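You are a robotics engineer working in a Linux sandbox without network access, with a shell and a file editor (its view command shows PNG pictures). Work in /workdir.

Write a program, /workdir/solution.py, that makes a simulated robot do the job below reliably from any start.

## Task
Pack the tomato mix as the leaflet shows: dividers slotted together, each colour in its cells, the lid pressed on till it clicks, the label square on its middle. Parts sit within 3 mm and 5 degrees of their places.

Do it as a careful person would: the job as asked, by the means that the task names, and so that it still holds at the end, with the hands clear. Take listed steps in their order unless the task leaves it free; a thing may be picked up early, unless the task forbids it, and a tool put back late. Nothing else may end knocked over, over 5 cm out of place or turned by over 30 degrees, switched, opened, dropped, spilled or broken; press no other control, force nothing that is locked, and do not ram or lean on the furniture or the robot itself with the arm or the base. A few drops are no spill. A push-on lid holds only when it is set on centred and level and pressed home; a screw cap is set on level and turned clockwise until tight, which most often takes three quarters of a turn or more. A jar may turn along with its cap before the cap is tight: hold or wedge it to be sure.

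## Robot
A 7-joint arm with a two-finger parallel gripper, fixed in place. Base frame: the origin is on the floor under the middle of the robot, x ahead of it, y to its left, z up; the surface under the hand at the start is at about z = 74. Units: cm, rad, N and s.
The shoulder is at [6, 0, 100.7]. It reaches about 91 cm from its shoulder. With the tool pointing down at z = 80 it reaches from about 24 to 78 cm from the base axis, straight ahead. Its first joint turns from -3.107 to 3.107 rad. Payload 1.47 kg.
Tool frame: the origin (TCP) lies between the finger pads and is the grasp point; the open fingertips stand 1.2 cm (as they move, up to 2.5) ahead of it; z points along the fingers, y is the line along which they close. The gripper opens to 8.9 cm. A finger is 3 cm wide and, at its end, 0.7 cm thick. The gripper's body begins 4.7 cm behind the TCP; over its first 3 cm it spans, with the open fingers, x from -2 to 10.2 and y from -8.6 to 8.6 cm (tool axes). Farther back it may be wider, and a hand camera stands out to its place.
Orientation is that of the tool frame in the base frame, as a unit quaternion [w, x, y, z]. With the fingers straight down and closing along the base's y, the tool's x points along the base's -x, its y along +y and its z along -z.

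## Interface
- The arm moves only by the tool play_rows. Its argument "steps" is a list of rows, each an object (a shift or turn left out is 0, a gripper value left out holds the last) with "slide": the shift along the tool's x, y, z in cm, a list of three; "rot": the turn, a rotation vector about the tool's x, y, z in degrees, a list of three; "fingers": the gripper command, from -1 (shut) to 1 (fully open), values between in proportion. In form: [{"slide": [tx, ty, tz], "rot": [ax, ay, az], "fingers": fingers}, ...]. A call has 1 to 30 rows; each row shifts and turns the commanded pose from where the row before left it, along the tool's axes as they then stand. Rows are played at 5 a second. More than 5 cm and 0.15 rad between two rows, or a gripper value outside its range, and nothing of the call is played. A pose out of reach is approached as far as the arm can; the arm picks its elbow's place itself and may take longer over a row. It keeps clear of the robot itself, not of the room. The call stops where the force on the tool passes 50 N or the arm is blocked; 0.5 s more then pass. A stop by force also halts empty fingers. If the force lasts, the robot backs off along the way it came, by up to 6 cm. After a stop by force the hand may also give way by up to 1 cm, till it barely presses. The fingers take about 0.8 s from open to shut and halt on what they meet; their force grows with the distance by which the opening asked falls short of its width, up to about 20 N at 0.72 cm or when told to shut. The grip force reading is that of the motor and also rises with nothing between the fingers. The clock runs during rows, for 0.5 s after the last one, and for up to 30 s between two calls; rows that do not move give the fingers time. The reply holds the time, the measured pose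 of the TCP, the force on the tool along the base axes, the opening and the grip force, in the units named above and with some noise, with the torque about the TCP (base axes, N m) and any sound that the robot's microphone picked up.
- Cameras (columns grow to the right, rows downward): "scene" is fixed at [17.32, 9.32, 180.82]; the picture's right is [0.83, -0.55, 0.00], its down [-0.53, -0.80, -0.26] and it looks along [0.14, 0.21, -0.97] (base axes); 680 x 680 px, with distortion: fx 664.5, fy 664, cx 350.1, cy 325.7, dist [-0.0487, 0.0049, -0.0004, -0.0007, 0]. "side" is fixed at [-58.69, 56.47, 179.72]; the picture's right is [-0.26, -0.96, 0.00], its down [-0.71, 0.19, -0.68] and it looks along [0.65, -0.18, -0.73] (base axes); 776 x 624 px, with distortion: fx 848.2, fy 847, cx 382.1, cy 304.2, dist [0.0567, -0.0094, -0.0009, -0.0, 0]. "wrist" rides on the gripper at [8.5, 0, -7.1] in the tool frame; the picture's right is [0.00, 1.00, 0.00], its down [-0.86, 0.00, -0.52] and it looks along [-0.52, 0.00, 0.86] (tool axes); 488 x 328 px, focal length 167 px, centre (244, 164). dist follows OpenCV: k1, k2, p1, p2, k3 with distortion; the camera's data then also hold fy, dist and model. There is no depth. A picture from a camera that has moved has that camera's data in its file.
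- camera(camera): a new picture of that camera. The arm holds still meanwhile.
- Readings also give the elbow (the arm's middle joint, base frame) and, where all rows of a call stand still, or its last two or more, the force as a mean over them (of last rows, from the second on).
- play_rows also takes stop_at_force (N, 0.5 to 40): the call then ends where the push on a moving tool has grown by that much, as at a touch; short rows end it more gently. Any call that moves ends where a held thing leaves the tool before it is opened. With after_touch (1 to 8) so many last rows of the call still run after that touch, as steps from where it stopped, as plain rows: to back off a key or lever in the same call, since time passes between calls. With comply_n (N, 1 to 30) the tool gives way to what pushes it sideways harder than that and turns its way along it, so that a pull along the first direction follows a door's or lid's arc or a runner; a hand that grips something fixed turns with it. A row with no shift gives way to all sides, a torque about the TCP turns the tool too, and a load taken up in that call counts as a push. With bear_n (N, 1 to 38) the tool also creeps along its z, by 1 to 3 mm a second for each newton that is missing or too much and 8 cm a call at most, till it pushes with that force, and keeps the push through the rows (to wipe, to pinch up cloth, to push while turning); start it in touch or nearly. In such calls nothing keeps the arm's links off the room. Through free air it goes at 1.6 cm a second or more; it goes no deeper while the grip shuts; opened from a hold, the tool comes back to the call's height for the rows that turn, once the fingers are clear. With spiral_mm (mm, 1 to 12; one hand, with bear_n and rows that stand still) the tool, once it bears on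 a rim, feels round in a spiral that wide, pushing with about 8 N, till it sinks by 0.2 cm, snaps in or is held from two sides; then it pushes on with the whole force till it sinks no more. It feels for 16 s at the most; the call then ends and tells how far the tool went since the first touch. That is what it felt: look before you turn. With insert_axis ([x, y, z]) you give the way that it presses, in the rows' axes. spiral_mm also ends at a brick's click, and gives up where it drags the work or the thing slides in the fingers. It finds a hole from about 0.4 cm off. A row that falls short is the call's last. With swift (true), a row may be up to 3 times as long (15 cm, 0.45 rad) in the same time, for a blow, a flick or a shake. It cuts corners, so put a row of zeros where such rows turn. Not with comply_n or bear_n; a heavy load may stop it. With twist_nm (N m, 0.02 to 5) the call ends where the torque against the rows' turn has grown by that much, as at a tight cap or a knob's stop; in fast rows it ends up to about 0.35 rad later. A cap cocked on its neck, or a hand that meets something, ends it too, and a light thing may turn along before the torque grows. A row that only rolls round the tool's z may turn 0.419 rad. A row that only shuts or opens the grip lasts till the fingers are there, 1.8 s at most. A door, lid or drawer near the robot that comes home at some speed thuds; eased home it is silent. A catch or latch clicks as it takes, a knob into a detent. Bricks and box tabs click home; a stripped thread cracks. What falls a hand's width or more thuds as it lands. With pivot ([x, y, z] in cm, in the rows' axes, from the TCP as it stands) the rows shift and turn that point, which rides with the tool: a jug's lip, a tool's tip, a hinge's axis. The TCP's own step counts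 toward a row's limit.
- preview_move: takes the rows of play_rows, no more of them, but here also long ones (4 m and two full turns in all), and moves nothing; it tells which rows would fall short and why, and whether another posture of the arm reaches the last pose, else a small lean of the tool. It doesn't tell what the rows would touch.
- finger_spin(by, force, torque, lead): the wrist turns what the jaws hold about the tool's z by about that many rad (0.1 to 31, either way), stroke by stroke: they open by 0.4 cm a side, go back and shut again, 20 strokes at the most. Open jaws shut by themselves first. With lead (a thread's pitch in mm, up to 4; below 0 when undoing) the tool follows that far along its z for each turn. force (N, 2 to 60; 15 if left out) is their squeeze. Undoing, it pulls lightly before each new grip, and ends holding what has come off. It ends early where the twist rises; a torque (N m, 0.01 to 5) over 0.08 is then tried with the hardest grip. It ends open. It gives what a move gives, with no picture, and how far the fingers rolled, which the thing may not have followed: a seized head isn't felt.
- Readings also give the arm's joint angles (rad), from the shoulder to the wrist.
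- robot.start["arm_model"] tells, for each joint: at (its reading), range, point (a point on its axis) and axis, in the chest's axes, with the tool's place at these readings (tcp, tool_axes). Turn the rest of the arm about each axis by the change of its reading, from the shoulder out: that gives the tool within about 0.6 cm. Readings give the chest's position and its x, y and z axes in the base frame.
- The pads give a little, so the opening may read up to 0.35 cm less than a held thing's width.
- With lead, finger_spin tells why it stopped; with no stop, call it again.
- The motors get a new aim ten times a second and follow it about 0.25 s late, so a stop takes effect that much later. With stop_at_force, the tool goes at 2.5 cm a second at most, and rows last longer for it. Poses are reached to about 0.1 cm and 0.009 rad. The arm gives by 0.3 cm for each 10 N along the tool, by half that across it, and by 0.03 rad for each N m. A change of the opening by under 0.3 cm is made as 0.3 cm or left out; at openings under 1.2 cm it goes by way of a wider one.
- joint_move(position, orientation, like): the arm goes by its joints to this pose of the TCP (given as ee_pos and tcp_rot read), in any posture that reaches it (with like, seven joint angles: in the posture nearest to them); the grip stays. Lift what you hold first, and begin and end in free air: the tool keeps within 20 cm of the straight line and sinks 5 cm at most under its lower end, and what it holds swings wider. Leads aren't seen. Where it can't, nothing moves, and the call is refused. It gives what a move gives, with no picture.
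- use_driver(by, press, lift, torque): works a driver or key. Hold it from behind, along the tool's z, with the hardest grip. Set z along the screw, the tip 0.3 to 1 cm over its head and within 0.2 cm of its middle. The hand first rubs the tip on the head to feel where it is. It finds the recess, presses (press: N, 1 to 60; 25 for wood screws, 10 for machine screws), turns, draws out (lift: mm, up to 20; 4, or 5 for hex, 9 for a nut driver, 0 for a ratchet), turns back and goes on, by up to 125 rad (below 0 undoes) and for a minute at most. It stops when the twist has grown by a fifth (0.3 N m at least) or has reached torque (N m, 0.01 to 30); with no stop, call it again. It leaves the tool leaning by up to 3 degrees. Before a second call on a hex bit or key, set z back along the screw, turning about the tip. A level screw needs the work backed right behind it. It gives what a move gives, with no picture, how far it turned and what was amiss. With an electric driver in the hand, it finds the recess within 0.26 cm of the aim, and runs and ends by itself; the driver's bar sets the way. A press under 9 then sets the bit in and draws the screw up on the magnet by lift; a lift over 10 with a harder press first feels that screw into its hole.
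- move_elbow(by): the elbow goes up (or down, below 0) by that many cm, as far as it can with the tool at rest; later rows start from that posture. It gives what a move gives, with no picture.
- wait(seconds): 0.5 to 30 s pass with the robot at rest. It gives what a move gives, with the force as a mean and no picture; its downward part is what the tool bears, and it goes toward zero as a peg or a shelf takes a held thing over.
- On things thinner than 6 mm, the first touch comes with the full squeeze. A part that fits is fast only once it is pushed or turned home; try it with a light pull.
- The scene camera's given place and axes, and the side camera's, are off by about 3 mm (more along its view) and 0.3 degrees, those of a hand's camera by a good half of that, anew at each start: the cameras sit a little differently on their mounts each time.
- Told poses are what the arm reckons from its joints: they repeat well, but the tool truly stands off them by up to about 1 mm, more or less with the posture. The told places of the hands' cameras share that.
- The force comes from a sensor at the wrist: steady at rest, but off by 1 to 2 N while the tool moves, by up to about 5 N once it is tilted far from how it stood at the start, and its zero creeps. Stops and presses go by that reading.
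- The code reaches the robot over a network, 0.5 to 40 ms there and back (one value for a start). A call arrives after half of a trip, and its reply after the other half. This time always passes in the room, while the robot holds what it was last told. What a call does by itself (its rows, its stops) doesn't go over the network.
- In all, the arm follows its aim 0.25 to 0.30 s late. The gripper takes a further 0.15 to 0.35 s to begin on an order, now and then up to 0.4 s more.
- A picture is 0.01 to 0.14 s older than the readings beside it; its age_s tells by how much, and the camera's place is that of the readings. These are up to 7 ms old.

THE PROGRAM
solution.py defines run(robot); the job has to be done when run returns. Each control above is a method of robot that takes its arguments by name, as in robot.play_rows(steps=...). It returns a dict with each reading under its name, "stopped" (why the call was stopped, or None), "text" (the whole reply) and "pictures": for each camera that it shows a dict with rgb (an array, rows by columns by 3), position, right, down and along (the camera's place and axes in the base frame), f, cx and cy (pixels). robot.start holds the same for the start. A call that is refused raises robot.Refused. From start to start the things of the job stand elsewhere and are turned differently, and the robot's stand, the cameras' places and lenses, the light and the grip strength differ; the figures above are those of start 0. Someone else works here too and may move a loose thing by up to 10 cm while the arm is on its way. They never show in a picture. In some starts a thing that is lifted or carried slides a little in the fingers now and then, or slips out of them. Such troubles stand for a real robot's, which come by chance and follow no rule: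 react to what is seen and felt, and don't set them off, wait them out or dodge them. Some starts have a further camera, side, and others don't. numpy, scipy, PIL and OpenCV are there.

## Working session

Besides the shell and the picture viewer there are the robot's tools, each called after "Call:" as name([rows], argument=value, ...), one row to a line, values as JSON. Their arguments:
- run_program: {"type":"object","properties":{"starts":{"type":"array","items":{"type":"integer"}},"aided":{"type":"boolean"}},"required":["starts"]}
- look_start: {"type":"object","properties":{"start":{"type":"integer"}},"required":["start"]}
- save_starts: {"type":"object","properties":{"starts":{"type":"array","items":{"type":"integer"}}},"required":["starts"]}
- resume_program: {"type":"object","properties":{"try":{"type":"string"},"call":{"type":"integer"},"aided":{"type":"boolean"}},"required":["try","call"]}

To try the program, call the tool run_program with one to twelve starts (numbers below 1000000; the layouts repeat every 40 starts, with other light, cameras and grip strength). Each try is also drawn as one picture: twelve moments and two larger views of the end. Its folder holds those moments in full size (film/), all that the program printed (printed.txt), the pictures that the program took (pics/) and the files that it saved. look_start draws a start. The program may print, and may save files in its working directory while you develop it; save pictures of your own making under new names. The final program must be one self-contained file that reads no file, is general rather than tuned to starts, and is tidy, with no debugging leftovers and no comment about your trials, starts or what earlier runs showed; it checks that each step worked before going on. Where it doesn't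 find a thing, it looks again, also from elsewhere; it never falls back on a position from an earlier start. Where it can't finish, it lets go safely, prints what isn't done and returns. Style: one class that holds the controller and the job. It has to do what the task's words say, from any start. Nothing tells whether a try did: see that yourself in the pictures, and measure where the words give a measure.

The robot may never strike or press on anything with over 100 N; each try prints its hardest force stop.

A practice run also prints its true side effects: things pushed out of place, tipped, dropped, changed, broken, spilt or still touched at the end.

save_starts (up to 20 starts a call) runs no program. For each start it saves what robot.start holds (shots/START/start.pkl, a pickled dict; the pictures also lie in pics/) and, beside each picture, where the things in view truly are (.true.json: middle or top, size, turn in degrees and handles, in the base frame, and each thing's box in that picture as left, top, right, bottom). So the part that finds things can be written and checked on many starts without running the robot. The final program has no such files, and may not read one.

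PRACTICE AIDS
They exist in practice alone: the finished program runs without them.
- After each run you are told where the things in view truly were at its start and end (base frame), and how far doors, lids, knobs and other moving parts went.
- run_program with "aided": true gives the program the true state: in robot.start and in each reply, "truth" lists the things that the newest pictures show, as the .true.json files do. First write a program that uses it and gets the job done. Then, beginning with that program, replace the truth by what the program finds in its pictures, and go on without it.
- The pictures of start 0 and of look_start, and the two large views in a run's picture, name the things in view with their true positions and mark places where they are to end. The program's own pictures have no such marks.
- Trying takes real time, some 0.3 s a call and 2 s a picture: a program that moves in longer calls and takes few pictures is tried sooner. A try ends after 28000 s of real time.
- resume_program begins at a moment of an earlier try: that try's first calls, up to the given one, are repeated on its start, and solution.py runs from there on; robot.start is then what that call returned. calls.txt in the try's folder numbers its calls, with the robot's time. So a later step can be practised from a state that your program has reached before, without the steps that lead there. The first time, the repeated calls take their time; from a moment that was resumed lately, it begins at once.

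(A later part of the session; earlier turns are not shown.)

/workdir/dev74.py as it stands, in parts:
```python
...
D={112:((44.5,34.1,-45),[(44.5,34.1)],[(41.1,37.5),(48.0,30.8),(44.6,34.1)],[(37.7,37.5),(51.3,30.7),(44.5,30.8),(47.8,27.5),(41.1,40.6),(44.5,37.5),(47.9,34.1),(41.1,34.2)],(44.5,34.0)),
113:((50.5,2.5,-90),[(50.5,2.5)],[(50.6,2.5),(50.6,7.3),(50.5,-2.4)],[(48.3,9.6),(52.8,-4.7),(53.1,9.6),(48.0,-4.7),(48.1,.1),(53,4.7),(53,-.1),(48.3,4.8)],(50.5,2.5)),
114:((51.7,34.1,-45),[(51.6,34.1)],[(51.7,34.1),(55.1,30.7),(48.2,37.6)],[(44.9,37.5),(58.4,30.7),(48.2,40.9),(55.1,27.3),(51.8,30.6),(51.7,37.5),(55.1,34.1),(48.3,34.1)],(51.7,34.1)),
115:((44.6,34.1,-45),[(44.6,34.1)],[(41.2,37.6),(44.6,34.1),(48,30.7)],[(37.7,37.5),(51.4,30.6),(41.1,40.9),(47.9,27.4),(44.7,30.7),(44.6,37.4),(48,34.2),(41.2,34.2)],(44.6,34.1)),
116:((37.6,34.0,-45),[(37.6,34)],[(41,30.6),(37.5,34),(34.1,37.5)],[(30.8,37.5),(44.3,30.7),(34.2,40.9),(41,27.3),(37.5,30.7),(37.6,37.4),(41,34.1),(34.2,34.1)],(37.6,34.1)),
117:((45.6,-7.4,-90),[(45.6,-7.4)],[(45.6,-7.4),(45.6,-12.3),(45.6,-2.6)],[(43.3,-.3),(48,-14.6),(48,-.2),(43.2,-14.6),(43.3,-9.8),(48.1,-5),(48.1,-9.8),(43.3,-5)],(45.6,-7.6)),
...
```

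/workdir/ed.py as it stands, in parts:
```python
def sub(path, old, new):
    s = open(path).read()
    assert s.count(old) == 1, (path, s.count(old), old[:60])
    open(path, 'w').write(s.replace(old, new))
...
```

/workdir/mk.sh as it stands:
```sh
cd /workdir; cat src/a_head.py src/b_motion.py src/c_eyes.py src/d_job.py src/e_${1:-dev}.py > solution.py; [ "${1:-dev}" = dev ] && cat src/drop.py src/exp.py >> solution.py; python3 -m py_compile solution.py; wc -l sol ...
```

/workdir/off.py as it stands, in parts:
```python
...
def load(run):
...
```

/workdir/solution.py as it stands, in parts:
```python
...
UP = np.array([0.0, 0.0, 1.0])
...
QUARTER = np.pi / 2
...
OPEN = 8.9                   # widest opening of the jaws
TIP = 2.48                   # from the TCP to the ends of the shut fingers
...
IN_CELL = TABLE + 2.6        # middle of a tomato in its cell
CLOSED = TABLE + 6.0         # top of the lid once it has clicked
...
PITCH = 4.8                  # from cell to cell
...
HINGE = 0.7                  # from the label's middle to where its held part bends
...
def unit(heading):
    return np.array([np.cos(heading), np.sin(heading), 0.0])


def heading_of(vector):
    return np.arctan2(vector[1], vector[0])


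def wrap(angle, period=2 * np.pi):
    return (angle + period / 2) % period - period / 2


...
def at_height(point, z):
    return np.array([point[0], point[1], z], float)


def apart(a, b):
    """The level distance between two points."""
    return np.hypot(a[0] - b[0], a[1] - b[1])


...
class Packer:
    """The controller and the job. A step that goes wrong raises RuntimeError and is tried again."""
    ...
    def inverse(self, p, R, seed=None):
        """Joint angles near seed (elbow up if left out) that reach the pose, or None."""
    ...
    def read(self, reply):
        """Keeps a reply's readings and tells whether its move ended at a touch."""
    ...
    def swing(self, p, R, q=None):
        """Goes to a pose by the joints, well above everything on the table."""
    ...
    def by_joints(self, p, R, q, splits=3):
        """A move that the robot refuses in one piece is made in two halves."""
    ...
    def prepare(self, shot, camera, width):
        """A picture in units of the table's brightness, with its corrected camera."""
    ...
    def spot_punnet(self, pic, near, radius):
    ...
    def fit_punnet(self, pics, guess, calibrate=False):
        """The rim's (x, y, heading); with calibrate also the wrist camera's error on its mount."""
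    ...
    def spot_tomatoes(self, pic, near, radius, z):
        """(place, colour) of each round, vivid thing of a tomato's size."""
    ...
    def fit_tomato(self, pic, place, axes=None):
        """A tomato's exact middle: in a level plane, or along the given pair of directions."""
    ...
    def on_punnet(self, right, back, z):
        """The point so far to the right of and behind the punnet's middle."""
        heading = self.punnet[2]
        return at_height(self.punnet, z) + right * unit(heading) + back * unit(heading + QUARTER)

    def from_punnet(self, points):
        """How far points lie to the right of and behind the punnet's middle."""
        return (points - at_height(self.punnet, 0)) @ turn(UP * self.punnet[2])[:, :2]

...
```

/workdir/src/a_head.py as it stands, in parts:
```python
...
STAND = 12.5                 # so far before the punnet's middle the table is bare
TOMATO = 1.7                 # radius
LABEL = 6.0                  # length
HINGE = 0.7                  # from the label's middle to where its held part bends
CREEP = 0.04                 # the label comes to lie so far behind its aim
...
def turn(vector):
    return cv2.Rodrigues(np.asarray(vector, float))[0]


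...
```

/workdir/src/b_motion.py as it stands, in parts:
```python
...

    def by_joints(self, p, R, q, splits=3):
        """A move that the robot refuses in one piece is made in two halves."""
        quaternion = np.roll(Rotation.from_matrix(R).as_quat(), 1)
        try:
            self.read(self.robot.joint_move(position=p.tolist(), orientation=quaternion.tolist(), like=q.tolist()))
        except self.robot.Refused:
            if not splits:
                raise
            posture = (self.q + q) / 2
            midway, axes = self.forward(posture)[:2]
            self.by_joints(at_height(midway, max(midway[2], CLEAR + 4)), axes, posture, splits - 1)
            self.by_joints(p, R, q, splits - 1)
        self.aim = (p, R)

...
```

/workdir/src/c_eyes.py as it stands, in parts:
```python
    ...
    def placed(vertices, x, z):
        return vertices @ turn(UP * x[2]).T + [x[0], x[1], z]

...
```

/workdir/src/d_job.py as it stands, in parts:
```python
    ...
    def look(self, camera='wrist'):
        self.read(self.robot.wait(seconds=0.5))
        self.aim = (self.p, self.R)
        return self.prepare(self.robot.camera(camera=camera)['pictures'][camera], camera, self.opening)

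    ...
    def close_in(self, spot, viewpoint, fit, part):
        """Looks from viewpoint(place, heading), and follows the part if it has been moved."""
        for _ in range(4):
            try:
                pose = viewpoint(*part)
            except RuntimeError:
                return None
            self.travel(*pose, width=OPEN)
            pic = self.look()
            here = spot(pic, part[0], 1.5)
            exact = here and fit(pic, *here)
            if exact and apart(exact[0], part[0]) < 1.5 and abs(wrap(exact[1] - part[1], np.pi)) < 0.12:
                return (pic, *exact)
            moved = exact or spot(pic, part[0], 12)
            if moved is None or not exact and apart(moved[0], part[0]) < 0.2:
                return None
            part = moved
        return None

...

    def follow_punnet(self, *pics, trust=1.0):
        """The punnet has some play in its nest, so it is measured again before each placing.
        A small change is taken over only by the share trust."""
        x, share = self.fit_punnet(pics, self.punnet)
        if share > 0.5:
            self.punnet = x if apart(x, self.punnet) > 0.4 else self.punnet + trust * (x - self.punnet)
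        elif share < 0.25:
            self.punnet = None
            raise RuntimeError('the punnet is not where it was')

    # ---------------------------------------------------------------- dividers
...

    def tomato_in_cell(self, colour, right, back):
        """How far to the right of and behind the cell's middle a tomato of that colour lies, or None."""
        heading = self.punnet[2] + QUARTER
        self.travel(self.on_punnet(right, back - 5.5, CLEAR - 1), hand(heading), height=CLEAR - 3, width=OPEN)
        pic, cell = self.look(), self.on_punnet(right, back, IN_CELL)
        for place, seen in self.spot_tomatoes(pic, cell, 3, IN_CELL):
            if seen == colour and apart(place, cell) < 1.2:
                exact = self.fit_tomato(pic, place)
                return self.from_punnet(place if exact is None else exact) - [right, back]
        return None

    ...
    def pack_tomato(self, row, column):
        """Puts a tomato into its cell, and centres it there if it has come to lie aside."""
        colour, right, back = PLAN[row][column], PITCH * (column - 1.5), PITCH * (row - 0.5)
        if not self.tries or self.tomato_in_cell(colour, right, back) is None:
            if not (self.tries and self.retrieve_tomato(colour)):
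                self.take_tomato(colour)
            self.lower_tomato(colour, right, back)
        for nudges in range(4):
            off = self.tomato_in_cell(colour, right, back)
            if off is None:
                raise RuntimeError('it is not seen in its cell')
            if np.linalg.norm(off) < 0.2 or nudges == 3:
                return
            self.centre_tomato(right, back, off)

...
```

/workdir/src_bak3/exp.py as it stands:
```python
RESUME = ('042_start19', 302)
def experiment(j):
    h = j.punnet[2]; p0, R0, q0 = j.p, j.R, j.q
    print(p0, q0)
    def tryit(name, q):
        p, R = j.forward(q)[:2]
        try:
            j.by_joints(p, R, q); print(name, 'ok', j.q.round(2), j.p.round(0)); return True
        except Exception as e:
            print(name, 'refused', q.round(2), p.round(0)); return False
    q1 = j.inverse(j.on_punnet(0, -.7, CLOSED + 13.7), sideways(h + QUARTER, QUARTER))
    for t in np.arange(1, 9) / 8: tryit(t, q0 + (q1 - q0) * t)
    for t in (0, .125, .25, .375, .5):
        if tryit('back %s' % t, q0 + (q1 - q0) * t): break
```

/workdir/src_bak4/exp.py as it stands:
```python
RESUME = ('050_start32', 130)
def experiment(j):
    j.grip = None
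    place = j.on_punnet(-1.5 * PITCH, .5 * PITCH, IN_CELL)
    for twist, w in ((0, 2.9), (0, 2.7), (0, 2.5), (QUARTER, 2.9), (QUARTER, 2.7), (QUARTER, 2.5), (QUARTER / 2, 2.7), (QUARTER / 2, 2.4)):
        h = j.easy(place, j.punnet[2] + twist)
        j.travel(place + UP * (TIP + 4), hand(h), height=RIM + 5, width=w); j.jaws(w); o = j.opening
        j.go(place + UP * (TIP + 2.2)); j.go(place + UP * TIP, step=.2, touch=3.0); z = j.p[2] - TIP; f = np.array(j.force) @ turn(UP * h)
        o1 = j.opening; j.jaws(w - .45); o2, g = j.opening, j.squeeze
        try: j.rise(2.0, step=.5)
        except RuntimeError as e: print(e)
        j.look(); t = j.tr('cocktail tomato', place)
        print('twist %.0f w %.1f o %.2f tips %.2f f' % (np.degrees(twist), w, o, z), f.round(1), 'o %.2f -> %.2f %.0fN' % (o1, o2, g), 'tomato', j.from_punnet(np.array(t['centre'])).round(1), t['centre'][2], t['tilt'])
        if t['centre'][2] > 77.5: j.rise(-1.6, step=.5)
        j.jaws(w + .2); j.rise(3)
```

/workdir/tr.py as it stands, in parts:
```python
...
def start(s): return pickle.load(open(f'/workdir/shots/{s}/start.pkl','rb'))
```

View /workdir/runs/074_start112/film.png

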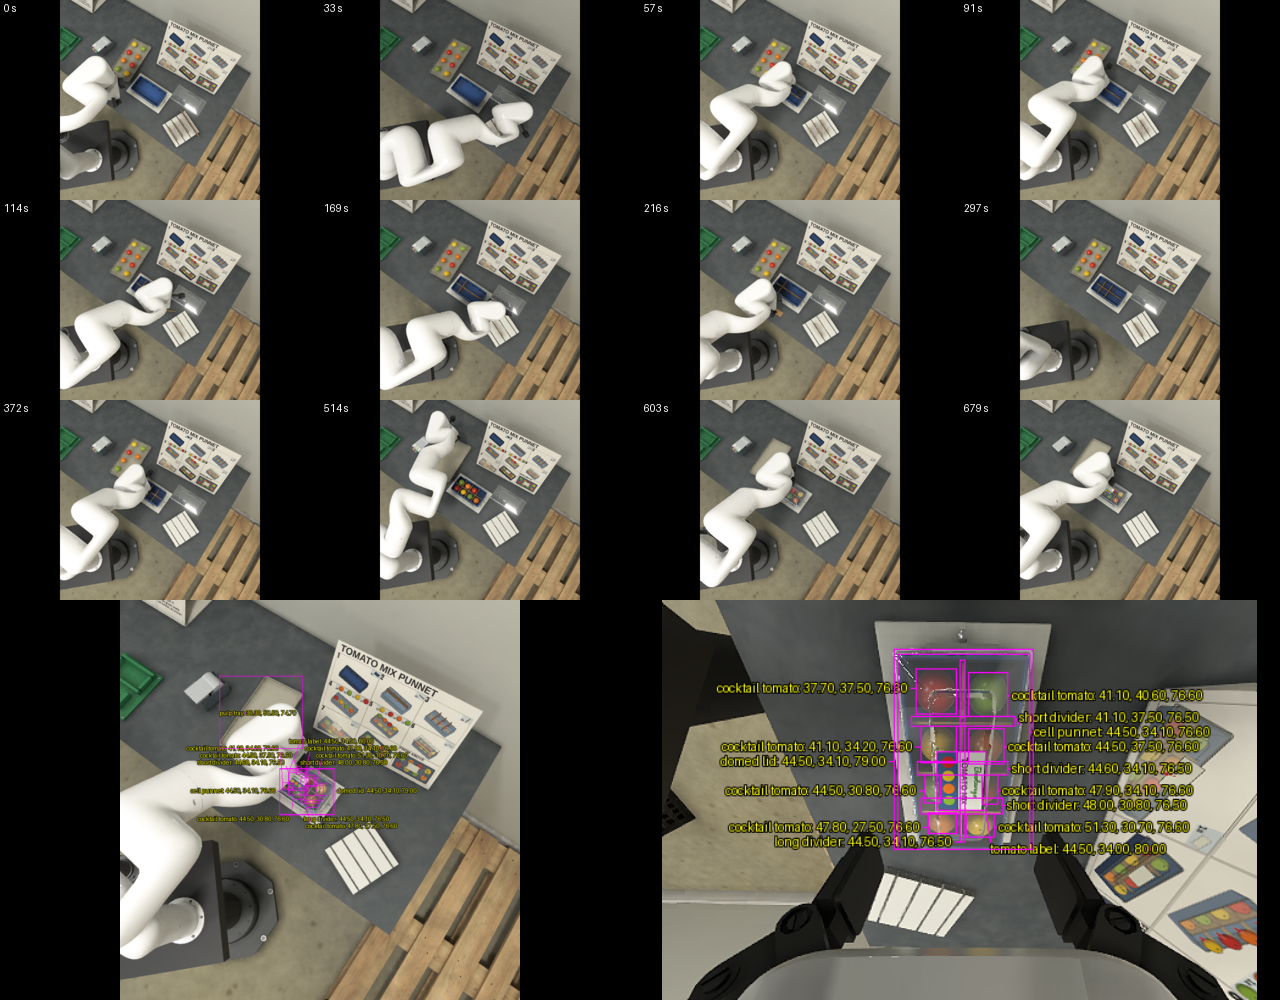

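```bash
cd /workdir && cat src/e_dev.py src/exp.py; cat ed.py; cat tstat.py; ls runs/074_start112/pics | head -8; ls runs/074_start112/pics | wc -l; cat runs/074_start112/pics/$(ls runs/074_start112/pics | grep json | sed -n 8p)
```

```text
import pickle, sys, traceback
class Dev(Packer):
    def __init__(self, robot):
        self.log = []; self.T = {}; self.seen = []; self.t = 0; self.stepname = ''
        if robot.start['t'] > 5:
            run, call = RESUME; L = pickle.load(open(f'/workdir/runs/{run}/log.pkl', 'rb')); here = robot.start
            super().__init__(SimpleNamespace(start=pickle.load(open(f'/workdir/shots/{run.split("start")[1]}/start.pkl', 'rb')))); self.robot = robot
            self.read(here); self.aim = (self.p, self.R); self.calls = call
            for l in L[:2]: self.prepare(l['pic'], l['cam'], l['opening'])
            l = [l for l in L if l['call'] <= call + 1][-1]; self.punnet, self.mount_error, self.grip = l['punnet'], l['mount_error'], l['grip']; self.taken_at = l.get('taken_at'); self.lid_rest = l.get('lid_rest'); self.trail = l.get('trail', []); self.slot = l.get('slot'); self.seated = l.get('seated', []); self.leaflet = self.spot_leaflet(self.prepare(L[1]['pic'], 'scene', 0))
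            for k in L:
                if k['call'] <= call + 1:
                    for t in k['truth']: self.T[t['name']] = t
            self.log = L[:2]
        else: super().__init__(robot); self.calls = 0
    def read(self, reply):
        self.force = reply.get('ft_force'); self.t = reply['t']; self.squeeze = reply['gripper_force']; self.calls = getattr(self, 'calls', -1) + 1
        if reply.get('heard'): print('   heard', reply['heard'], 'call', self.calls)
        return super().read(reply)
    def look(self, camera='wrist'):
        was = self.aim
        self.read(self.robot.wait(seconds=0.5)); self.aim = (self.p, self.R)
        r = self.robot.camera(camera=camera); self.calls += 1; tag = sys._getframe(1).f_code.co_name
        self.seen = r.get('truth', [])
        self.log.append(dict(tag=tag, step=self.stepname, cam=camera, pic=r['pictures'][camera], truth=self.seen, p=self.p, R=self.R, aim=was, opening=self.opening, call=self.calls,
                             lid_rest=self.lid_rest, trail=list(self.trail), slot=self.slot, seated=list(self.seated), punnet=self.punnet, mount_error=self.mount_error, grip=self.grip, taken_at=self.taken_at))
        for t in self.seen: self.T[t['name']] = t
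        return self.prepare(r['pictures'][camera], camera, self.opening)
    def tr(self, name, near=None):
        c = [t for t in self.seen if name in t['name'] and 'rack' not in t['name'] and 'disp' not in t['name']] or [t for n, t in self.T.items() if name == n]
        return min(c, key=lambda t: 0 if near is None else np.linalg.norm(np.array(t['centre']) - near)) if c else None
    def rel(self, name, right, back):
        t, p = self.tr(name, self.on_punnet(right, back, 77)), self.tr('cell punnet')
        if not t or not p: return '?'
        d = (np.array(t['centre']) - p['centre']) @ turn(UP * self.punnet[2])
        return '(%.2f %.2f z%.1f y%d t%d)' % (d[0] - right, d[1] - back, t['centre'][2], round(np.degrees(wrap(np.radians(t['yaw'] - p['yaw']), QUARTER))), t['tilt'])
    def lower(self, z, force=4.0, step=0.2):
        hit = super().lower(z, force, step); tag = sys._getframe(1).f_code.co_name
        if hit and tag in ('set_divider', 'insert_divider', 'feel'): print(' T%.2f' % (self.held()[0][2] if self.grip else self.p[2] - TIP), end='')
        elif hit and tag != 'stick_label': print('  ', tag, 'touch', round(self.p[2] - z, 2), end='')
        return hit
    def check_held_divider(self, pic, length):
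        a = self.held(); super().check_held_divider(pic, length); self.show('divider', a, 1.5)
    def check_held_lid(self, pic):
        a = self.held(); r = super().check_held_lid(pic); self.show('lid', a, -1.05); return r
    def show(self, name, a, dz):
        b = self.held(); t = self.tr(name, b[0])
        if t: print('   held corr %.2f err' % ((b[0] - a[0]) @ unit(a[1])), ((b[0] - UP * dz - t['centre']) @ turn(UP * b[1])).round(2), 'tilt', t['tilt'], end='')
    def set_divider(self, length, right):
        super().set_divider(length, right); print('  =>', self.rel('long divider' if length == LONG else 'short divider', right, 0))
    def pinch(self, p, R, width, closings, holds):
        super().pinch(p, R, width, closings, holds)
        if closings: print(' %.0fN' % self.squeeze + (' o%.2f' % self.opening) * (closings > 4), end='')
    def centre_tomato(self, right, back, off):
        print(' NUDGE seen', off.round(2), 'true', self.rel('cocktail tomato', right, back)[:11], end=''); j = self.jaws; g = []
        self.jaws = lambda w: (j(w), g.append((self.squeeze, self.force[2], self.p[2] - TIP)))[0]
        try: super().centre_tomato(right, back, off)
        finally: del self.jaws
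        print(' g%.1f f%.1f z%.2f' % (g[1][0], g[1][1] - g[0][1], g[1][2]), end='')
    def pack_tomato(self, row, column):
        super().pack_tomato(row, column); print('', self.rel('cocktail tomato', PITCH * (column - 1.5), PITCH * (row - .5)), end="\n" * (column + row == 4))
    def lid_grip(self, place, heading, tilt):
        r = super().lid_grip(place, heading, tilt); print('   lid r %.0f lean %.0f w %.1f' % (apart(place, self.shoulder), np.degrees(np.linalg.norm(unhand(r[1])[1])), r[2]), r[3], end=''); return r
    def label_grip(self, hinge, heading):
        r = super().label_grip(hinge, heading); t = self.tr('tomato label')
        print('\n   label skew %.0f pitch %.0f' % (np.degrees(wrap(heading_of(r[1][:, 2]) - heading)), np.degrees(np.arcsin(-r[1][2, 2]))), r[3].round(1), t and ((hinge + HINGE * unit(heading) - t['centre']) @ turn(UP * (heading - QUARTER))).round(2), end=''); return r
    def fit_bent_label(self, pic):
        x = super().fit_bent_label(pic); y = self.fit_punnet([pic], self.punnet)[0]; t = self.tr('tomato label'); p = self.tr('cell punnet')
        print(' bent', x if x is None else x.round(2), 'true', t and self.from_punnet(np.array(t['centre'])).round(2), 'punnet', self.from_punnet(at_height(y, 0)).round(2), 'true', self.from_punnet(np.array(p['centre'])).round(2), end=''); return x
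    def view_lid(self):
        f = super().view_lid()
        if f is not None: print(' seen', self.from_punnet(f).round(2), end=''); self.pl()
        return f
    def pl(self):
        print('  => label', self.rel('tomato label', 0, 0), 'lid', self.rel('domed lid', 0, 0))
    def attempt(self, name, step):
        self.stepname = name; self.marks = getattr(self, 'marks', []) + [(name, self.calls)]
        return super().attempt(name, step)
    def let_go(self):
        print('   MISHAP at call', self.calls, 'log', len(self.log), self.p.round(1), self.q.round(1)); super().let_go()


def run(robot):
    j = Dev(robot)
    try: experiment(j) if robot.start['t'] > 5 or RESUME is None else j.run()
    except Exception: print(traceback.format_exc())
    print('t', j.t, 'calls', j.calls, [c for _, c in getattr(j, 'marks', [])])
    pickle.dump(j.log, open('log.pkl', 'wb'))
    print(' ' * 2000)
RESUME = ("", 0)
def sub(path, old, new):
    s = open(path).read()
    assert s.count(old) == 1, (path, s.count(old), old[:60])
    open(path, 'w').write(s.replace(old, new))
A, B, C, D, E = ('/workdir/src/%s.py' % n for n in ('a_head', 'b_motion', 'c_eyes', 'd_job', 'e_dev'))
import sys,glob,re,numpy as np
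A=[];N=[]
for pre in sys.argv[1:]:
  for d in sorted(glob.glob(f'runs/{pre}*')):
    s=open(d+'/printed.txt').read()
    m=re.findall(r'\((-?\d\.\d\d) (-?\d\.\d\d) z76\.[67] y-?\d+ t\d+\)',s)
    if len(m)==8: A.append(np.array(m,float)); N.append(d[5:])
    else: print(d,len(m))
A=np.array(A); np.set_printoptions(precision=2,suppress=True,linewidth=150)
print(len(A)); print('mean right',A[...,0].mean(0)); print('sd   right',A[...,0].std(0)); print('mean back ',A[...,1].mean(0)); print('sd   back ',A[...,1].std(0))
r=np.hypot(A[...,0],A[...,1]); print('max',r.max(0),'>0.25',(r>.25).sum(),'>0.3',(r>.3).sum())
print('per-start mean sd',A.mean(1).std(0),'within sd',(A-A.mean(1,keepdims=True)).std((0,1)))
000_scene.json
000_scene.png
000_side.json
000_side.png
000_wrist.json
000_wrist.png
003_wrist.json
003_wrist.png
146
{"position": [50.4, 40.44, 94.17], "right": [0.7085, -0.7057, -0.0004], "down": [-0.6032, -0.6061, 0.5185], "along": [-0.3662, -0.3672, -0.8551], "f": 167.3, "cx": 244.0, "cy": 164.0, "age_s": 0.035}
```

Call:
save_starts(starts=[112,116,121])

```text
shots/112: start.pkl, pics/000_scene.true.json, pics/000_wrist.true.json, pics/000_side.true.json
shots/116: start.pkl, pics/000_scene.true.json, pics/000_wrist.true.json, pics/000_side.true.json
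shots/121: start.pkl, pics/000_scene.true.json, pics/000_wrist.true.json, pics/000_side.true.json
```

```bash
cd /workdir && cat > t_cell.py <<'E'
import sys,glob,json,numpy as np,cv2
exec(open('solution.py').read())
from PIL import Image
np.set_printoptions(precision=2,suppress=True,linewidth=170)
def shot(f):
    s=json.load(open(f)); s['rgb']=np.array(Image.open(f[:-4]+'png').convert('RGB')); return s
def setup(run):
    P=Packer.__new__(Packer); P.random=np.random.default_rng(0); P.gains={}; P.mount_error=np.zeros(6); P.leaflet=None
    F=sorted(glob.glob(f'runs/{run}/pics/*_wrist.json')); w=shot(F[0]); sc=shot(f'runs/{run}/pics/000_scene.json')
    ax=np.array([w['right'],w['down'],w['along']])
    # tool frame from nominal mount
    y=ax[0]; z=-UP; x=np.cross(y,z); R=np.column_stack([x,y,z])
    P.mount_axes=ax@R; P.mount=np.array([8.5,0,-7.1])
    o,a=np.array(sc['position']),np.array(sc['along']); P.centre=o+a*(74-o[2])/a[2]
    S=[shot(f) for f in F]; P.prepare(S[1],'wrist',OPEN)
    k=[i for i,s in enumerate(S) if abs(s['position'][2]-97.1)<.3][0]
    pics=[P.prepare(s,'wrist',OPEN) for s in S[k:k+4]]
    f=P.spot_punnet(pics[1],pics[1].p,10); h=heading_of(pics[0].R[:,0]); g=[*f[0][:2],h+wrap(f[1]-h,np.pi)]
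    x,sh=P.fit_punnet(pics,P.fit_punnet(pics[1:2],g)[0],True); P.punnet,P.mount_error=x[:3],x[3:]
    return P,S,F
if __name__=='__main__':
  for st in sys.argv[1:]:
    P,S,F=setup(f'074_start{st}'); print(st,P.punnet,P.mount_error)
    last=[P.prepare(s,'wrist',OPEN) for s in S[-2:]]; P.punnet=P.fit_punnet(last,P.punnet)[0]; print(' end punnet',P.punnet)
    for s,f in zip(S,F):
        pic=P.prepare(s,'wrist',OPEN)
        if abs(pic.p[2]-85)<.25 and abs(wrap(heading_of(pic.R[:,0])-P.punnet[2]-QUARTER))<.05 and pic.R[2,2]<-.999:
            r,b=P.from_punnet(pic.p)+[0,5.5]
            if abs(r)>8 or abs(abs(b)-2.4)>.5: continue
            x,sh=P.fit_punnet([pic],P.punnet); out=[]
            for row,col in product((0,1),range(4)):
                c=np.array([PITCH*(col-1.5),PITCH*(row-.5)]); cell=P.on_punnet(*c,IN_CELL)
                t=[p for p,_ in P.spot_tomatoes(pic,cell,3,IN_CELL) if apart(p,cell)<1.2]
                e=P.fit_tomato(pic,t[0]) if t else None
                if e is not None and np.linalg.norm(c-[r,b])<1: out=(P.from_punnet(e)-c)
            print('  ',f[-14:-11],'aim',np.array([r,b]),'punnet here',P.from_punnet(at_height(x,0)),'%.2f'%sh,'tomato',out)
E
python3 t_cell.py 112 121 113
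```

```text
112 [44.49 34.   -0.78] [-0.01  0.04 -0.19 -0.   -0.   -0.  ]
 end punnet [44.46 34.12 -0.77]
   263 aim [-7.28 -2.16] punnet here [0.05 0.08] 0.99 tomato [0.05 0.01]
   282 aim [-2.44 -2.29] punnet here [0.05 0.04] 0.99 tomato [-0.04  0.09]
   301 aim [ 2.4  -2.29] punnet here [-0.01  0.05] 0.98 tomato [-0.01  0.02]
   320 aim [ 7.08 -2.32] punnet here [-0.05  0.04] 0.89 tomato [-0.24 -0.1 ]
   331 aim [ 7.13 -2.38] punnet here [0.13 0.02] 0.84 tomato [ 0.04 -0.07]
   350 aim [-6.91  2.3 ] punnet here [ 0.26 -0.04] 0.99 tomato [ 0.36 -0.25]
   369 aim [-2.05  2.35] punnet here [ 0.23 -0.05] 0.99 tomato [ 0.28 -0.15]
   388 aim [2.72 2.27] punnet here [ 0.22 -0.06] 0.99 tomato [ 0.28 -0.18]
   407 aim [7.42 2.28] punnet here [ 0.19 -0.06] 0.98 tomato [ 0.2  -0.39]
   418 aim [7.43 2.28] punnet here [ 0.19 -0.05] 0.98 tomato [ 0.23 -0.18]
121 [48.04 37.55 -0.78] [-0.17 -0.11  0.12  0.   -0.    0.  ]
 end punnet [48.07 37.68 -0.78]
   160 aim [-7.28 -2.27] punnet here [0.04 0.11] 0.90 tomato [-0.03  0.02]
   180 aim [-2.53 -2.28] punnet here [-0.09  0.11] 0.75 tomato [-0.07  0.09]
   200 aim [ 2.32 -2.3 ] punnet here [-0.09  0.07] 0.90 tomato [-0.14  0.14]
   219 aim [ 7.05 -2.31] punnet here [-0.09  0.06] 0.99 tomato [-0.26 -0.03]
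   239 aim [-7.15  2.41] punnet here [-0.02  0.03] 0.99 tomato [-0.07 -0.24]
   251 aim [-7.43  2.5 ] punnet here [-0.    0.03] 0.99 tomato [-0.05 -0.04]
   270 aim [-2.51  2.4 ] punnet here [-0.04  0.02] 0.98 tomato [-0.12 -0.05]
   290 aim [2.29 2.52] punnet here [-0.1   0.01] 0.98 tomato [-0.1  -0.15]
   309 aim [7.1  2.49] punnet here [-0.12 -0.03] 1.00 tomato [-0.09 -0.1 ]
113 [50.52  2.42 -1.58] [-0.06  0.07  0.01  0.   -0.   -0.  ]
 end punnet [50.53  2.42 -1.59]
   160 aim [-7.13 -2.37] punnet here [ 0.09 -0.07] 0.99 tomato [ 0.16 -0.06]
   180 aim [-2.31 -2.44] punnet here [ 0.07 -0.08] 0.98 tomato [0.08 0.01]
   200 aim [ 2.46 -2.4 ] punnet here [ 0.02 -0.  ] 0.99 tomato [0.01 0.01]
   219 aim [ 7.2  -2.37] punnet here [0.01 0.01] 0.98 tomato [0.02 0.01]
   239 aim [-7.15  2.32] punnet here [ 0.06 -0.16] 0.99 tomato [ 0.05 -0.25]
   258 aim [-2.31  2.36] punnet here [ 0.07 -0.16] 1.00 tomato [ 0.07 -0.17]
   278 aim [2.4  2.36] punnet here [-0.02 -0.1 ] 0.99 tomato [ 0.02 -0.14]
   297 aim [7.19 2.3 ] punnet here [-0.02 -0.06] 0.99 tomato [-0.07 -0.21]
```

```bash
cd /workdir && python3 tstat.py 071 ; cat >> dev74.py <<'E'
A=np.zeros((len(D),8,2))
for i,(s,(p,L,S,T,lab)) in enumerate(D.items()):
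    a=np.radians(p[2]);R=np.array([[np.cos(a),-np.sin(a)],[np.sin(a),np.cos(a)]])
    c=np.mean([p[:2]]+L+S,0)
    for q in T:
        x=(np.array(q)-c)@R; col,row=int(x[0]//4.8+2),int(x[1]//4.8+1); A[i,row*4+col]=x-[4.8*(col-1.5),4.8*(row-.5)]
np.set_printoptions(precision=2,suppress=True,linewidth=150)
print('mean right',A[...,0].mean(0),'sd',A[...,0].std(0)); print('mean back ',A[...,1].mean(0),'sd',A[...,1].std(0)); print(np.hypot(A[...,0],A[...,1]).max(1))
E
python3 dev74.py | tail -3
```

```text
10
mean right [ 0.   -0.01 -0.   -0.04  0.01  0.01  0.   -0.01]
sd   right [0.07 0.1  0.09 0.05 0.11 0.06 0.08 0.08]
mean back  [ 0.05  0.04 -0.01 -0.    0.03  0.04  0.   -0.03]
sd   back  [0.07 0.11 0.07 0.07 0.08 0.06 0.06 0.07]
max [0.18 0.23 0.18 0.19 0.22 0.14 0.16 0.15] >0.25 0 >0.3 0
per-start mean sd [0.06 0.05] within sd [0.06 0.06]
mean right [-0.03  0.   -0.02 -0.03  0.01  0.02  0.01 -0.01] sd [0.08 0.07 0.08 0.11 0.09 0.07 0.07 0.05]
mean back  [ 0.04  0.07  0.03 -0.01 -0.01  0.01  0.03 -0.04] sd [0.07 0.05 0.05 0.06 0.1  0.06 0.07 0.06]
[0.31 0.19 0.19 0.13 0.1  0.13 0.17 0.08 0.17 0.24 0.16 0.18]
```

```bash
cd /workdir && cat > t_cell2.py <<'E'
import io,contextlib,pickle
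from t_cell import *
with contextlib.redirect_stdout(io.StringIO()): import dev74
rows=[]
for i,st in enumerate(dev74.D):
    P,S,F=setup(f'074_start{st}'); res={}
    for s,f in zip(S,F):
        if abs(s['position'][2]-92.1)>.4: continue
        pic=P.prepare(s,'wrist',OPEN)
        if abs(pic.p[2]-85)<.25 and abs(wrap(heading_of(pic.R[:,0])-P.punnet[2]-QUARTER))<.05 and pic.R[2,2]<-.999:
            r,b=P.from_punnet(pic.p)+[0,5.5]
            if abs(r)>8 or abs(abs(b)-2.4)>.6: continue
            col,row=int(r//4.8+2),int(b//4.8+1); c=np.array([PITCH*(col-1.5),PITCH*(row-.5)]); cell=P.on_punnet(*c,IN_CELL)
            t=[p for p,_ in P.spot_tomatoes(pic,cell,3,IN_CELL) if apart(p,cell)<1.2]
            e=P.fit_tomato(pic,t[0]) if t else None
            if e is None: continue
            x,sh=P.fit_punnet([pic],P.punnet)
            same=(e-at_height(x,0))@turn(UP*x[2])[:,:2]-c
            res[row*4+col]=np.r_[P.from_punnet(e)-[r,b],same,dev74.A[i,row*4+col],row*4+col,st]
    rows+=list(res.values())
A=np.array(rows); pickle.dump(A,open('cell.pkl','wb'))
for name,m in(('filtered',A[:,:2]),('same',A[:,2:4]),('blend',(A[:,:2]+A[:,2:4])/2)):
    d=m-A[:,4:6]; print(name,len(d),'bias',d.mean(0),'sd',d.std(0),'max',np.abs(d-d.mean(0)).max(0), 'by row',d[A[:,6]<4].mean(0),d[A[:,6]>=4].mean(0))
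print(A[np.hypot(A[:,4],A[:,5])>.16])
E
python3 t_cell2.py
```

```text
filtered 96 bias [-0.   -0.07] sd [0.09 0.09] max [0.27 0.26] by row [ 0.03 -0.04] [-0.03 -0.1 ]
same 96 bias [-0.01 -0.07] sd [0.06 0.05] max [0.16 0.16] by row [ 0.01 -0.05] [-0.03 -0.1 ]
blend 96 bias [-0.01 -0.07] sd [0.07 0.06] max [0.21 0.21] by row [ 0.02 -0.04] [-0.03 -0.1 ]
[[  0.03  -0.09  -0.11  -0.11  -0.21   0.02   3.   112.  ]
 [  0.01  -0.16   0.11  -0.21   0.19  -0.25   4.   112.  ]
 [  0.14  -0.1    0.06   0.06   0.08   0.16   0.   113.  ]
 [  0.04   0.05   0.     0.1    0.08   0.16   1.   113.  ]
 [  0.05  -0.17  -0.    -0.07   0.08   0.16   4.   113.  ]
 [  0.04  -0.13   0.02   0.01   0.18   0.06   5.   113.  ]
 [  0.06  -0.11   0.05  -0.06   0.18   0.06   6.   113.  ]
 [  0.1    0.12   0.17  -0.01   0.19   0.01   2.   114.  ]
 [  0.16   0.09   0.07   0.08   0.02   0.17   1.   118.  ]
 [  0.09  -0.05  -0.02  -0.11  -0.17   0.01   0.   120.  ]
 [ -0.14  -0.12  -0.19  -0.13  -0.23  -0.07   3.   121.  ]
 [ -0.1    0.03   0.04   0.03   0.04   0.16   6.   122.  ]
 [ -0.01   0.03  -0.07  -0.04  -0.14   0.08   0.   123.  ]
 [  0.19  -0.01   0.1   -0.03   0.16   0.08   1.   123.  ]]
```

```bash
cd /workdir && cp solution.py run_074.py && cp -r src src_bak6 && cat > x116.py <<'E'

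import pickle
def run(robot):
    here = robot.start
    j = Packer(SimpleNamespace(start=pickle.load(open('/workdir/shots/116/start.pkl', 'rb')))); j.robot = robot
    j.read(here); j.aim = (j.p, j.R); j.punnet = np.array([37.6, 34.0, -np.pi / 4])
    np.set_printoptions(precision=2, suppress=True, linewidth=150)
    heading = np.radians(-22); R = j.R
    dipped = turn(unit(heading) * np.arcsin(R[2, 2])) @ turn(UP * heading)
    hinge, axes = np.array([0, 0, TIP + .25]), R.T @ dipped
    R1 = turn(UP * j.punnet[2]) @ turn([-QUARTER, 0, 0]) @ axes.T
    p1 = j.on_punnet(0, -HINGE, CLOSED + 11) - R1 @ hinge
    print('from', j.p, j.q, 'R', j.R[:, 2], 'to', p1, j.inverse(p1, R1))
    jm = robot.joint_move
    class Rb:
        Refused = robot.Refused
        def __getattr__(s, n): return getattr(robot, n)
        def joint_move(s, **k):
            print('  ask', np.array(k['position']), np.array(k['like']), end=' ')
            try: r = jm(**k)
            except robot.Refused as e: print('REFUSED', e); raise
            print('got', np.array(r['joint angles'])); return r
    j.robot = Rb()
    for k in range(3):
        try: j.swing(p1, R1); break
        except robot.Refused: print('again')
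    print(j.limits.T)
E
cat run_074.py x116.py > solution.py
```

```text
(no output)
```

Call:
resume_program(try="074_start116", call=302)

```text
start 116: the program ran to its end; ended at 424 s after 7 calls; force stops 0; side effects: mix label is still touched; picture: runs/076_start116/film.png
truly, at the start (base frame, cm): long divider middle [56.3, 8.6, 76.1], turned -48.0 degrees; short divider middle [47.4, 0.6, 76.1], turned -48.0 degrees; short divider middle [50.3, 3.3, 76.1], turned -48.0 degrees; short divider middle [53.3, 6.0, 76.1], turned -48.0 degrees; cocktail tomato middle [14.9, 45.3, 76.0], turned -133.0 degrees; cocktail tomato middle [19.3, 59.8, 76.0], turned -86.0 degrees; cocktail tomato middle [5.2, 45.0, 76.0], turned -39.0 degrees; cocktail tomato middle [19.5, 50.2, 76.0], turned 8.0 degrees; cocktail tomato middle [24.2, 55.1, 76.0], turned 55.0 degrees; cocktail tomato middle [9.9, 49.9, 76.0], turned 102.0 degrees; cocktail tomato middle [14.6, 54.9, 76.0], turned 149.0 degrees; cocktail tomato middle [10.2, 40.3, 76.0], turned -164.0 degrees; tomato label middle [3.2, 57.1, 81.0], turned -22.0 degrees; domed lid middle [68.4, 21.4, 75.0], turned -33.0 degrees; narrow label dispenser middle [5.3, 62.4, 77.6], turned -22.0 degrees; pulp tray middle [14.7, 50.1, 74.7], turned -43.0 degrees
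truly, at the end (base frame, cm): long divider middle [37.6, 34.0, 76.5], turned 135.0 degrees; short divider middle [41.0, 30.6, 76.5], turned 45.0 degrees; short divider middle [37.6, 34.0, 76.5], turned 45.0 degrees; short divider middle [34.2, 37.5, 76.5], turned 45.0 degrees; cocktail tomato middle [30.8, 37.5, 76.6], turned -173.0 degrees; cocktail tomato middle [44.3, 30.7, 76.6], turned -120.0 degrees; cocktail tomato middle [34.2, 40.9, 76.6], turned -87.0 degrees; cocktail tomato middle [41.0, 27.3, 76.6], turned -29.0 degrees; cocktail tomato middle [37.5, 30.7, 76.6], turned 28.0 degrees; cocktail tomato middle [37.6, 37.4, 76.6], turned 60.0 degrees; cocktail tomato middle [41.0, 34.1, 76.6], turned 118.0 degrees; cocktail tomato middle [34.2, 34.1, 76.6], turned 150.0 degrees; tomato label middle [37.1, 33.4, 90.3], turned -45.0 degrees; domed lid middle [37.6, 34.0, 79.0], turned 135.0 degrees; cell punnet middle [37.6, 34.0, 76.6], turned -45.0 degrees; leaflet middle [54.6, 57.7, 87.3], turned -51.0 degrees
from [ 0.27 49.7  94.49] [ 0.05  0.56  1.87  2.55 -2.    1.02  0.49] R [ 0.31  0.81 -0.5 ] to [37.13 33.48 93.73] [ 0.82 -0.01 -0.    2.14  0.02  1.01 -1.56]
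  ask [37.13 33.48 93.73] [ 0.82 -0.01 -0.    2.14  0.02  1.01 -1.56] REFUSED it found no way there; nothing moved
  ask [24.79 37.21 90.  ] [ 0.43  0.28  0.94  2.35 -0.99  1.02 -0.53] REFUSED it found no way there; nothing moved
  ask [14.38 44.43 90.  ] [ 0.24  0.42  1.4   2.45 -1.49  1.02 -0.02] got [-0.09  0.43  1.8   2.43 -1.35  1.1  -0.18]
  ask [24.79 37.21 90.  ] [ 0.43  0.28  0.94  2.35 -0.99  1.02 -0.53] REFUSED it found no way there; nothing moved
  ask [19.31 40.69 90.  ] [ 0.17  0.35  1.37  2.39 -1.17  1.06 -0.36] got [-0.13  0.45  1.75  2.35 -1.13  1.25 -0.45]
  ask [24.79 37.21 90.  ] [ 0.43  0.28  0.94  2.35 -0.99  1.02 -0.53] got [ 0.51 -0.04  0.85  2.33 -0.65  1.02 -0.85]
  ask [37.13 33.48 93.73] [ 0.82 -0.01 -0.    2.14  0.02  1.01 -1.56] got [ 0.52 -0.01  0.29  2.14  0.02  1.01 -1.56]
[[-2.95 -1.92 -2.95  0.05 -2.95 -1.56 -2.95]
 [ 2.95  1.96  2.95  3.06  2.95  3.01  2.95]]
```

```bash
cd /workdir && cat > x116.py <<'E'

import pickle
def run(robot):
    here = robot.start
    j = Packer(SimpleNamespace(start=pickle.load(open('/workdir/shots/116/start.pkl', 'rb')))); j.robot = robot
    j.read(here); j.aim = (j.p, j.R); j.punnet = np.array([37.6, 34.0, -np.pi / 4])
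    np.set_printoptions(precision=2, suppress=True, linewidth=150)
    p0, R0, q0 = j.p, j.R, j.q
    log = []
    class Rb:
        Refused = robot.Refused
        def __getattr__(s, n): return getattr(robot, n)
        def joint_move(s, **k):
            try: r = robot.joint_move(**k)
            except robot.Refused as e: log.append('x'); raise
            log.append('o'); return r
    j.robot = Rb(); rng = np.random.default_rng(1)
    for n in range(7):
        heading = np.radians(-22 + rng.normal() * .7); d = rng.normal(size=3) * .2
        dipped = turn(unit(heading) * np.arcsin(R0[2, 2])) @ turn(UP * heading)
        hinge, axes = np.array([0, 0, TIP + .25]), R0.T @ dipped
        R1 = turn(UP * j.punnet[2]) @ turn([-QUARTER, 0, 0]) @ axes.T
        p1 = j.on_punnet(0, -HINGE, CLOSED + 11) - R1 @ hinge + d
        for splits in (3, 5):
            log.clear()
            try: j.by_joints(p1, R1, j.inverse(p1, R1), splits); res = 'ok'
            except robot.Refused: res = 'FAIL'
            print(n, splits, res, ''.join(log), j.q, end=' | '); log.clear()
            try: j.by_joints(p0, R0, q0, 5)
            except robot.Refused: print('back failed')
            print('back', ''.join(log), j.q)
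E
cat run_074.py x116.py > solution.py
```

```text
(no output)
```

Call:
resume_program(try="074_start116", call=302)

```text
start 116: the program crashed; ended at 511 s after 104 calls; force stops 0; side effects: none; picture: runs/077_start116/film.png
truly, at the start (base frame, cm): long divider middle [56.3, 8.6, 76.1], turned -48.0 degrees; short divider middle [47.4, 0.6, 76.1], turned -48.0 degrees; short divider middle [50.3, 3.3, 76.1], turned -48.0 degrees; short divider middle [53.3, 6.0, 76.1], turned -48.0 degrees; cocktail tomato middle [14.9, 45.3, 76.0], turned -133.0 degrees; cocktail tomato middle [19.3, 59.8, 76.0], turned -86.0 degrees; cocktail tomato middle [5.2, 45.0, 76.0], turned -39.0 degrees; cocktail tomato middle [19.5, 50.2, 76.0], turned 8.0 degrees; cocktail tomato middle [24.2, 55.1, 76.0], turned 55.0 degrees; cocktail tomato middle [9.9, 49.9, 76.0], turned 102.0 degrees; cocktail tomato middle [14.6, 54.9, 76.0], turned 149.0 degrees; cocktail tomato middle [10.2, 40.3, 76.0], turned -164.0 degrees; tomato label middle [3.2, 57.1, 81.0], turned -22.0 degrees; domed lid middle [68.4, 21.4, 75.0], turned -33.0 degrees; narrow label dispenser middle [5.3, 62.4, 77.6], turned -22.0 degrees; pulp tray middle [14.7, 50.1, 74.7], turned -43.0 degrees
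truly, at the end (base frame, cm): long divider middle [37.6, 34.0, 76.5], turned 135.0 degrees; short divider middle [41.0, 30.6, 76.5], turned 45.0 degrees; short divider middle [37.6, 34.0, 76.5], turned 45.0 degrees; short divider middle [34.2, 37.5, 76.5], turned 45.0 degrees; cocktail tomato middle [30.8, 37.5, 76.6], turned -173.0 degrees; cocktail tomato middle [44.3, 30.7, 76.6], turned -120.0 degrees; cocktail tomato middle [34.2, 40.9, 76.6], turned -87.0 degrees; cocktail tomato middle [41.0, 27.3, 76.6], turned -29.0 degrees; cocktail tomato middle [37.5, 30.7, 76.6], turned 28.0 degrees; cocktail tomato middle [37.6, 37.4, 76.6], turned 60.0 degrees; cocktail tomato middle [41.0, 34.1, 76.6], turned 118.0 degrees; cocktail tomato middle [34.2, 34.1, 76.6], turned 150.0 degrees; tomato label middle [26.5, 44.0, 76.4], turned -19.0 degrees; domed lid middle [37.6, 34.0, 79.0], turned 135.0 degrees; pulp tray middle [14.7, 50.1, 74.7], turned -43.0 degrees; cell punnet middle [37.6, 34.0, 76.6], turned -45.0 degrees
0 3 ok o [ 0.71  0.    0.1   2.14  0.01  1.   -1.56] | back xoxoxoxoo [ 0.06  0.56  1.87  2.55 -1.99  1.03  0.49]
0 5 ok xoo [ 0.6  -0.    0.21  2.14  0.01  1.   -1.56] | back xoxoxoo [ 0.05  0.56  1.87  2.55 -1.99  1.02  0.49]
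1 3 ok o [ 0.38 -0.01  0.43  2.14  0.01  1.02 -1.55] | back failed
back xoxoxoxoxox [ 0.92 -0.3   0.89  2.62 -0.94  0.5  -0.36]
1 5 ok o [ 0.7  -0.01  0.12  2.14  0.    1.01 -1.54] | back xoxoo [ 0.05  0.56  1.88  2.55 -2.    1.02  0.5 ]
2 3 FAIL xxoxox [-0.14  0.44  1.75  2.35 -1.13  1.24 -0.44] | back o [ 0.06  0.56  1.87  2.55 -2.    1.03  0.5 ]
2 5 ok xxoxoxooo [ 0.66 -0.01  0.15  2.14  0.02  1.01 -1.55] | back xoxoo [ 0.06  0.56  1.87  2.55 -2.    1.03  0.49]
3 3 FAIL xxoxox [-0.13  0.44  1.75  2.35 -1.12  1.24 -0.45] | back o [ 0.05  0.56  1.88  2.55 -2.    1.03  0.5 ]
3 5 ok o [ 0.65 -0.01  0.16  2.14  0.03  1.01 -1.57] | back xoxoxoo [ 0.05  0.56  1.88  2.55 -2.    1.02  0.5 ]
4 3 FAIL xxoxox [-0.13  0.44  1.75  2.35 -1.13  1.24 -0.45] | back o [ 0.05  0.56  1.88  2.55 -2.    1.03  0.5 ]
4 5 ok xxoxoxooo [ 0.72 -0.02  0.09  2.15  0.02  1.   -1.56] | back xoxoxoo [ 0.05  0.56  1.87  2.55 -1.99  1.02  0.49]
5 3 FAIL xxoxox [-0.13  0.44  1.74  2.35 -1.13  1.24 -0.45] | Traceback (most recent call last):
  File "<frozen runpy>", line 203, in _run_module_as_main
  File "<frozen runpy>", line 88, in _run_code
  File "solution.py", line 1666, in run
    try: j.by_joints(p0, R0, q0, 5)
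         ~~~~~~~~~~~^^^^^^^^^^^^^^^
  File "solution.py", line 310, in by_joints
    self.read(self.robot.joint_move(position=p.tolist(), orientation=quaternion.tolist(), like=q.tolist()))
    ~~~~~~~~~^^^^^^^^^^^^^^^^^^^^^^^^^^^^^^^^^^^^^^^^^^^^^^^^^^^^^^^^^^^^^^^^^^^^^^^^^^^^^^^^^^^^^^^^^^^^^^
  File "solution.py", line 236, in read
    raise RuntimeError('it slipped out of the fingers')
RuntimeError: it slipped out of the fingers
```

```bash
cd /workdir && python3 - <<'E'
from ed import *
sub(B,"def by_joints(self, p, R, q, splits=3):","def by_joints(self, p, R, q, splits=5):")
import re
for f in (A,B,C,D):
    s=open(f).read()
    for k in ('def follow_punnet','def tomato_in_cell','TOMATO = 1.7'):
        if k in s: print(k,f)
E
grep -n "follow_punnet" src/*.py
```

```text
TOMATO = 1.7 /workdir/src/a_head.py
def follow_punnet /workdir/src/d_job.py
def tomato_in_cell /workdir/src/d_job.py
src/d_job.py:131:    def follow_punnet(self, *pics, trust=1.0):
src/d_job.py:181:        self.follow_punnet(pic)
src/d_job.py:191:        self.follow_punnet(pic)
src/d_job.py:459:        self.follow_punnet(pic, trust=0.15)
src/d_job.py:579:        self.follow_punnet(pic)
src/d_job.py:698:        self.follow_punnet(*pics)
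```

```bash
cd /workdir && python3 - <<'E'
from ed import *
sub(D,'''        A small change is taken over only by the share trust."""
        x, share = self.fit_punnet(pics, self.punnet)
        if share > 0.5:
            self.punnet = x if apart(x, self.punnet) > 0.4 else self.punnet + trust * (x - self.punnet)
        elif share < 0.25:
            self.punnet = None
            raise RuntimeError('the punnet is not where it was')
''','''        A small change is taken over only by the share trust. Gives the rim as these pictures show it."""
        rim, share = self.fit_punnet(pics, self.punnet)
        if share < 0.25:
            self.punnet = None
            raise RuntimeError('the punnet is not where it was')
        if share < 0.5:
            return self.punnet
        self.punnet = rim if apart(rim, self.punnet) > 0.4 else self.punnet + trust * (rim - self.punnet)
        return rim
''')
sub(D,'''        pic, cell = self.look(), self.on_punnet(right, back, IN_CELL)
        for place, seen in self.spot_tomatoes(pic, cell, 3, IN_CELL):
            if seen == colour and apart(place, cell) < 1.2:
                exact = self.fit_tomato(pic, place)
                return self.from_punnet(place if exact is None else exact) - [right, back]
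''','''        pic = self.look()
        rim = self.follow_punnet(pic, trust=0.3)
        cell = self.placed(np.array([right, back - FORWARD, 0]), rim, IN_CELL)
        for place, seen in self.spot_tomatoes(pic, cell, 3, IN_CELL):
            if seen == colour and apart(place, cell) < 1.2:
                exact = self.fit_tomato(pic, place)
                return self.from_punnet(place if exact is None else exact) - self.from_punnet(cell)
''')
sub(A,'''TOMATO = 1.7                 # radius
''','''TOMATO = 1.7                 # radius
FORWARD = 0.07               # seen from behind, a tomato in its cell seems to lie so much farther forward
''')
sub(D,"np.linalg.norm(off) < 0.2 or","np.linalg.norm(off) < 0.18 or")
E
echo 'RESUME = ("", 0)' > src/exp.py; sh mk.sh
```

```text
1805 solution.py
```

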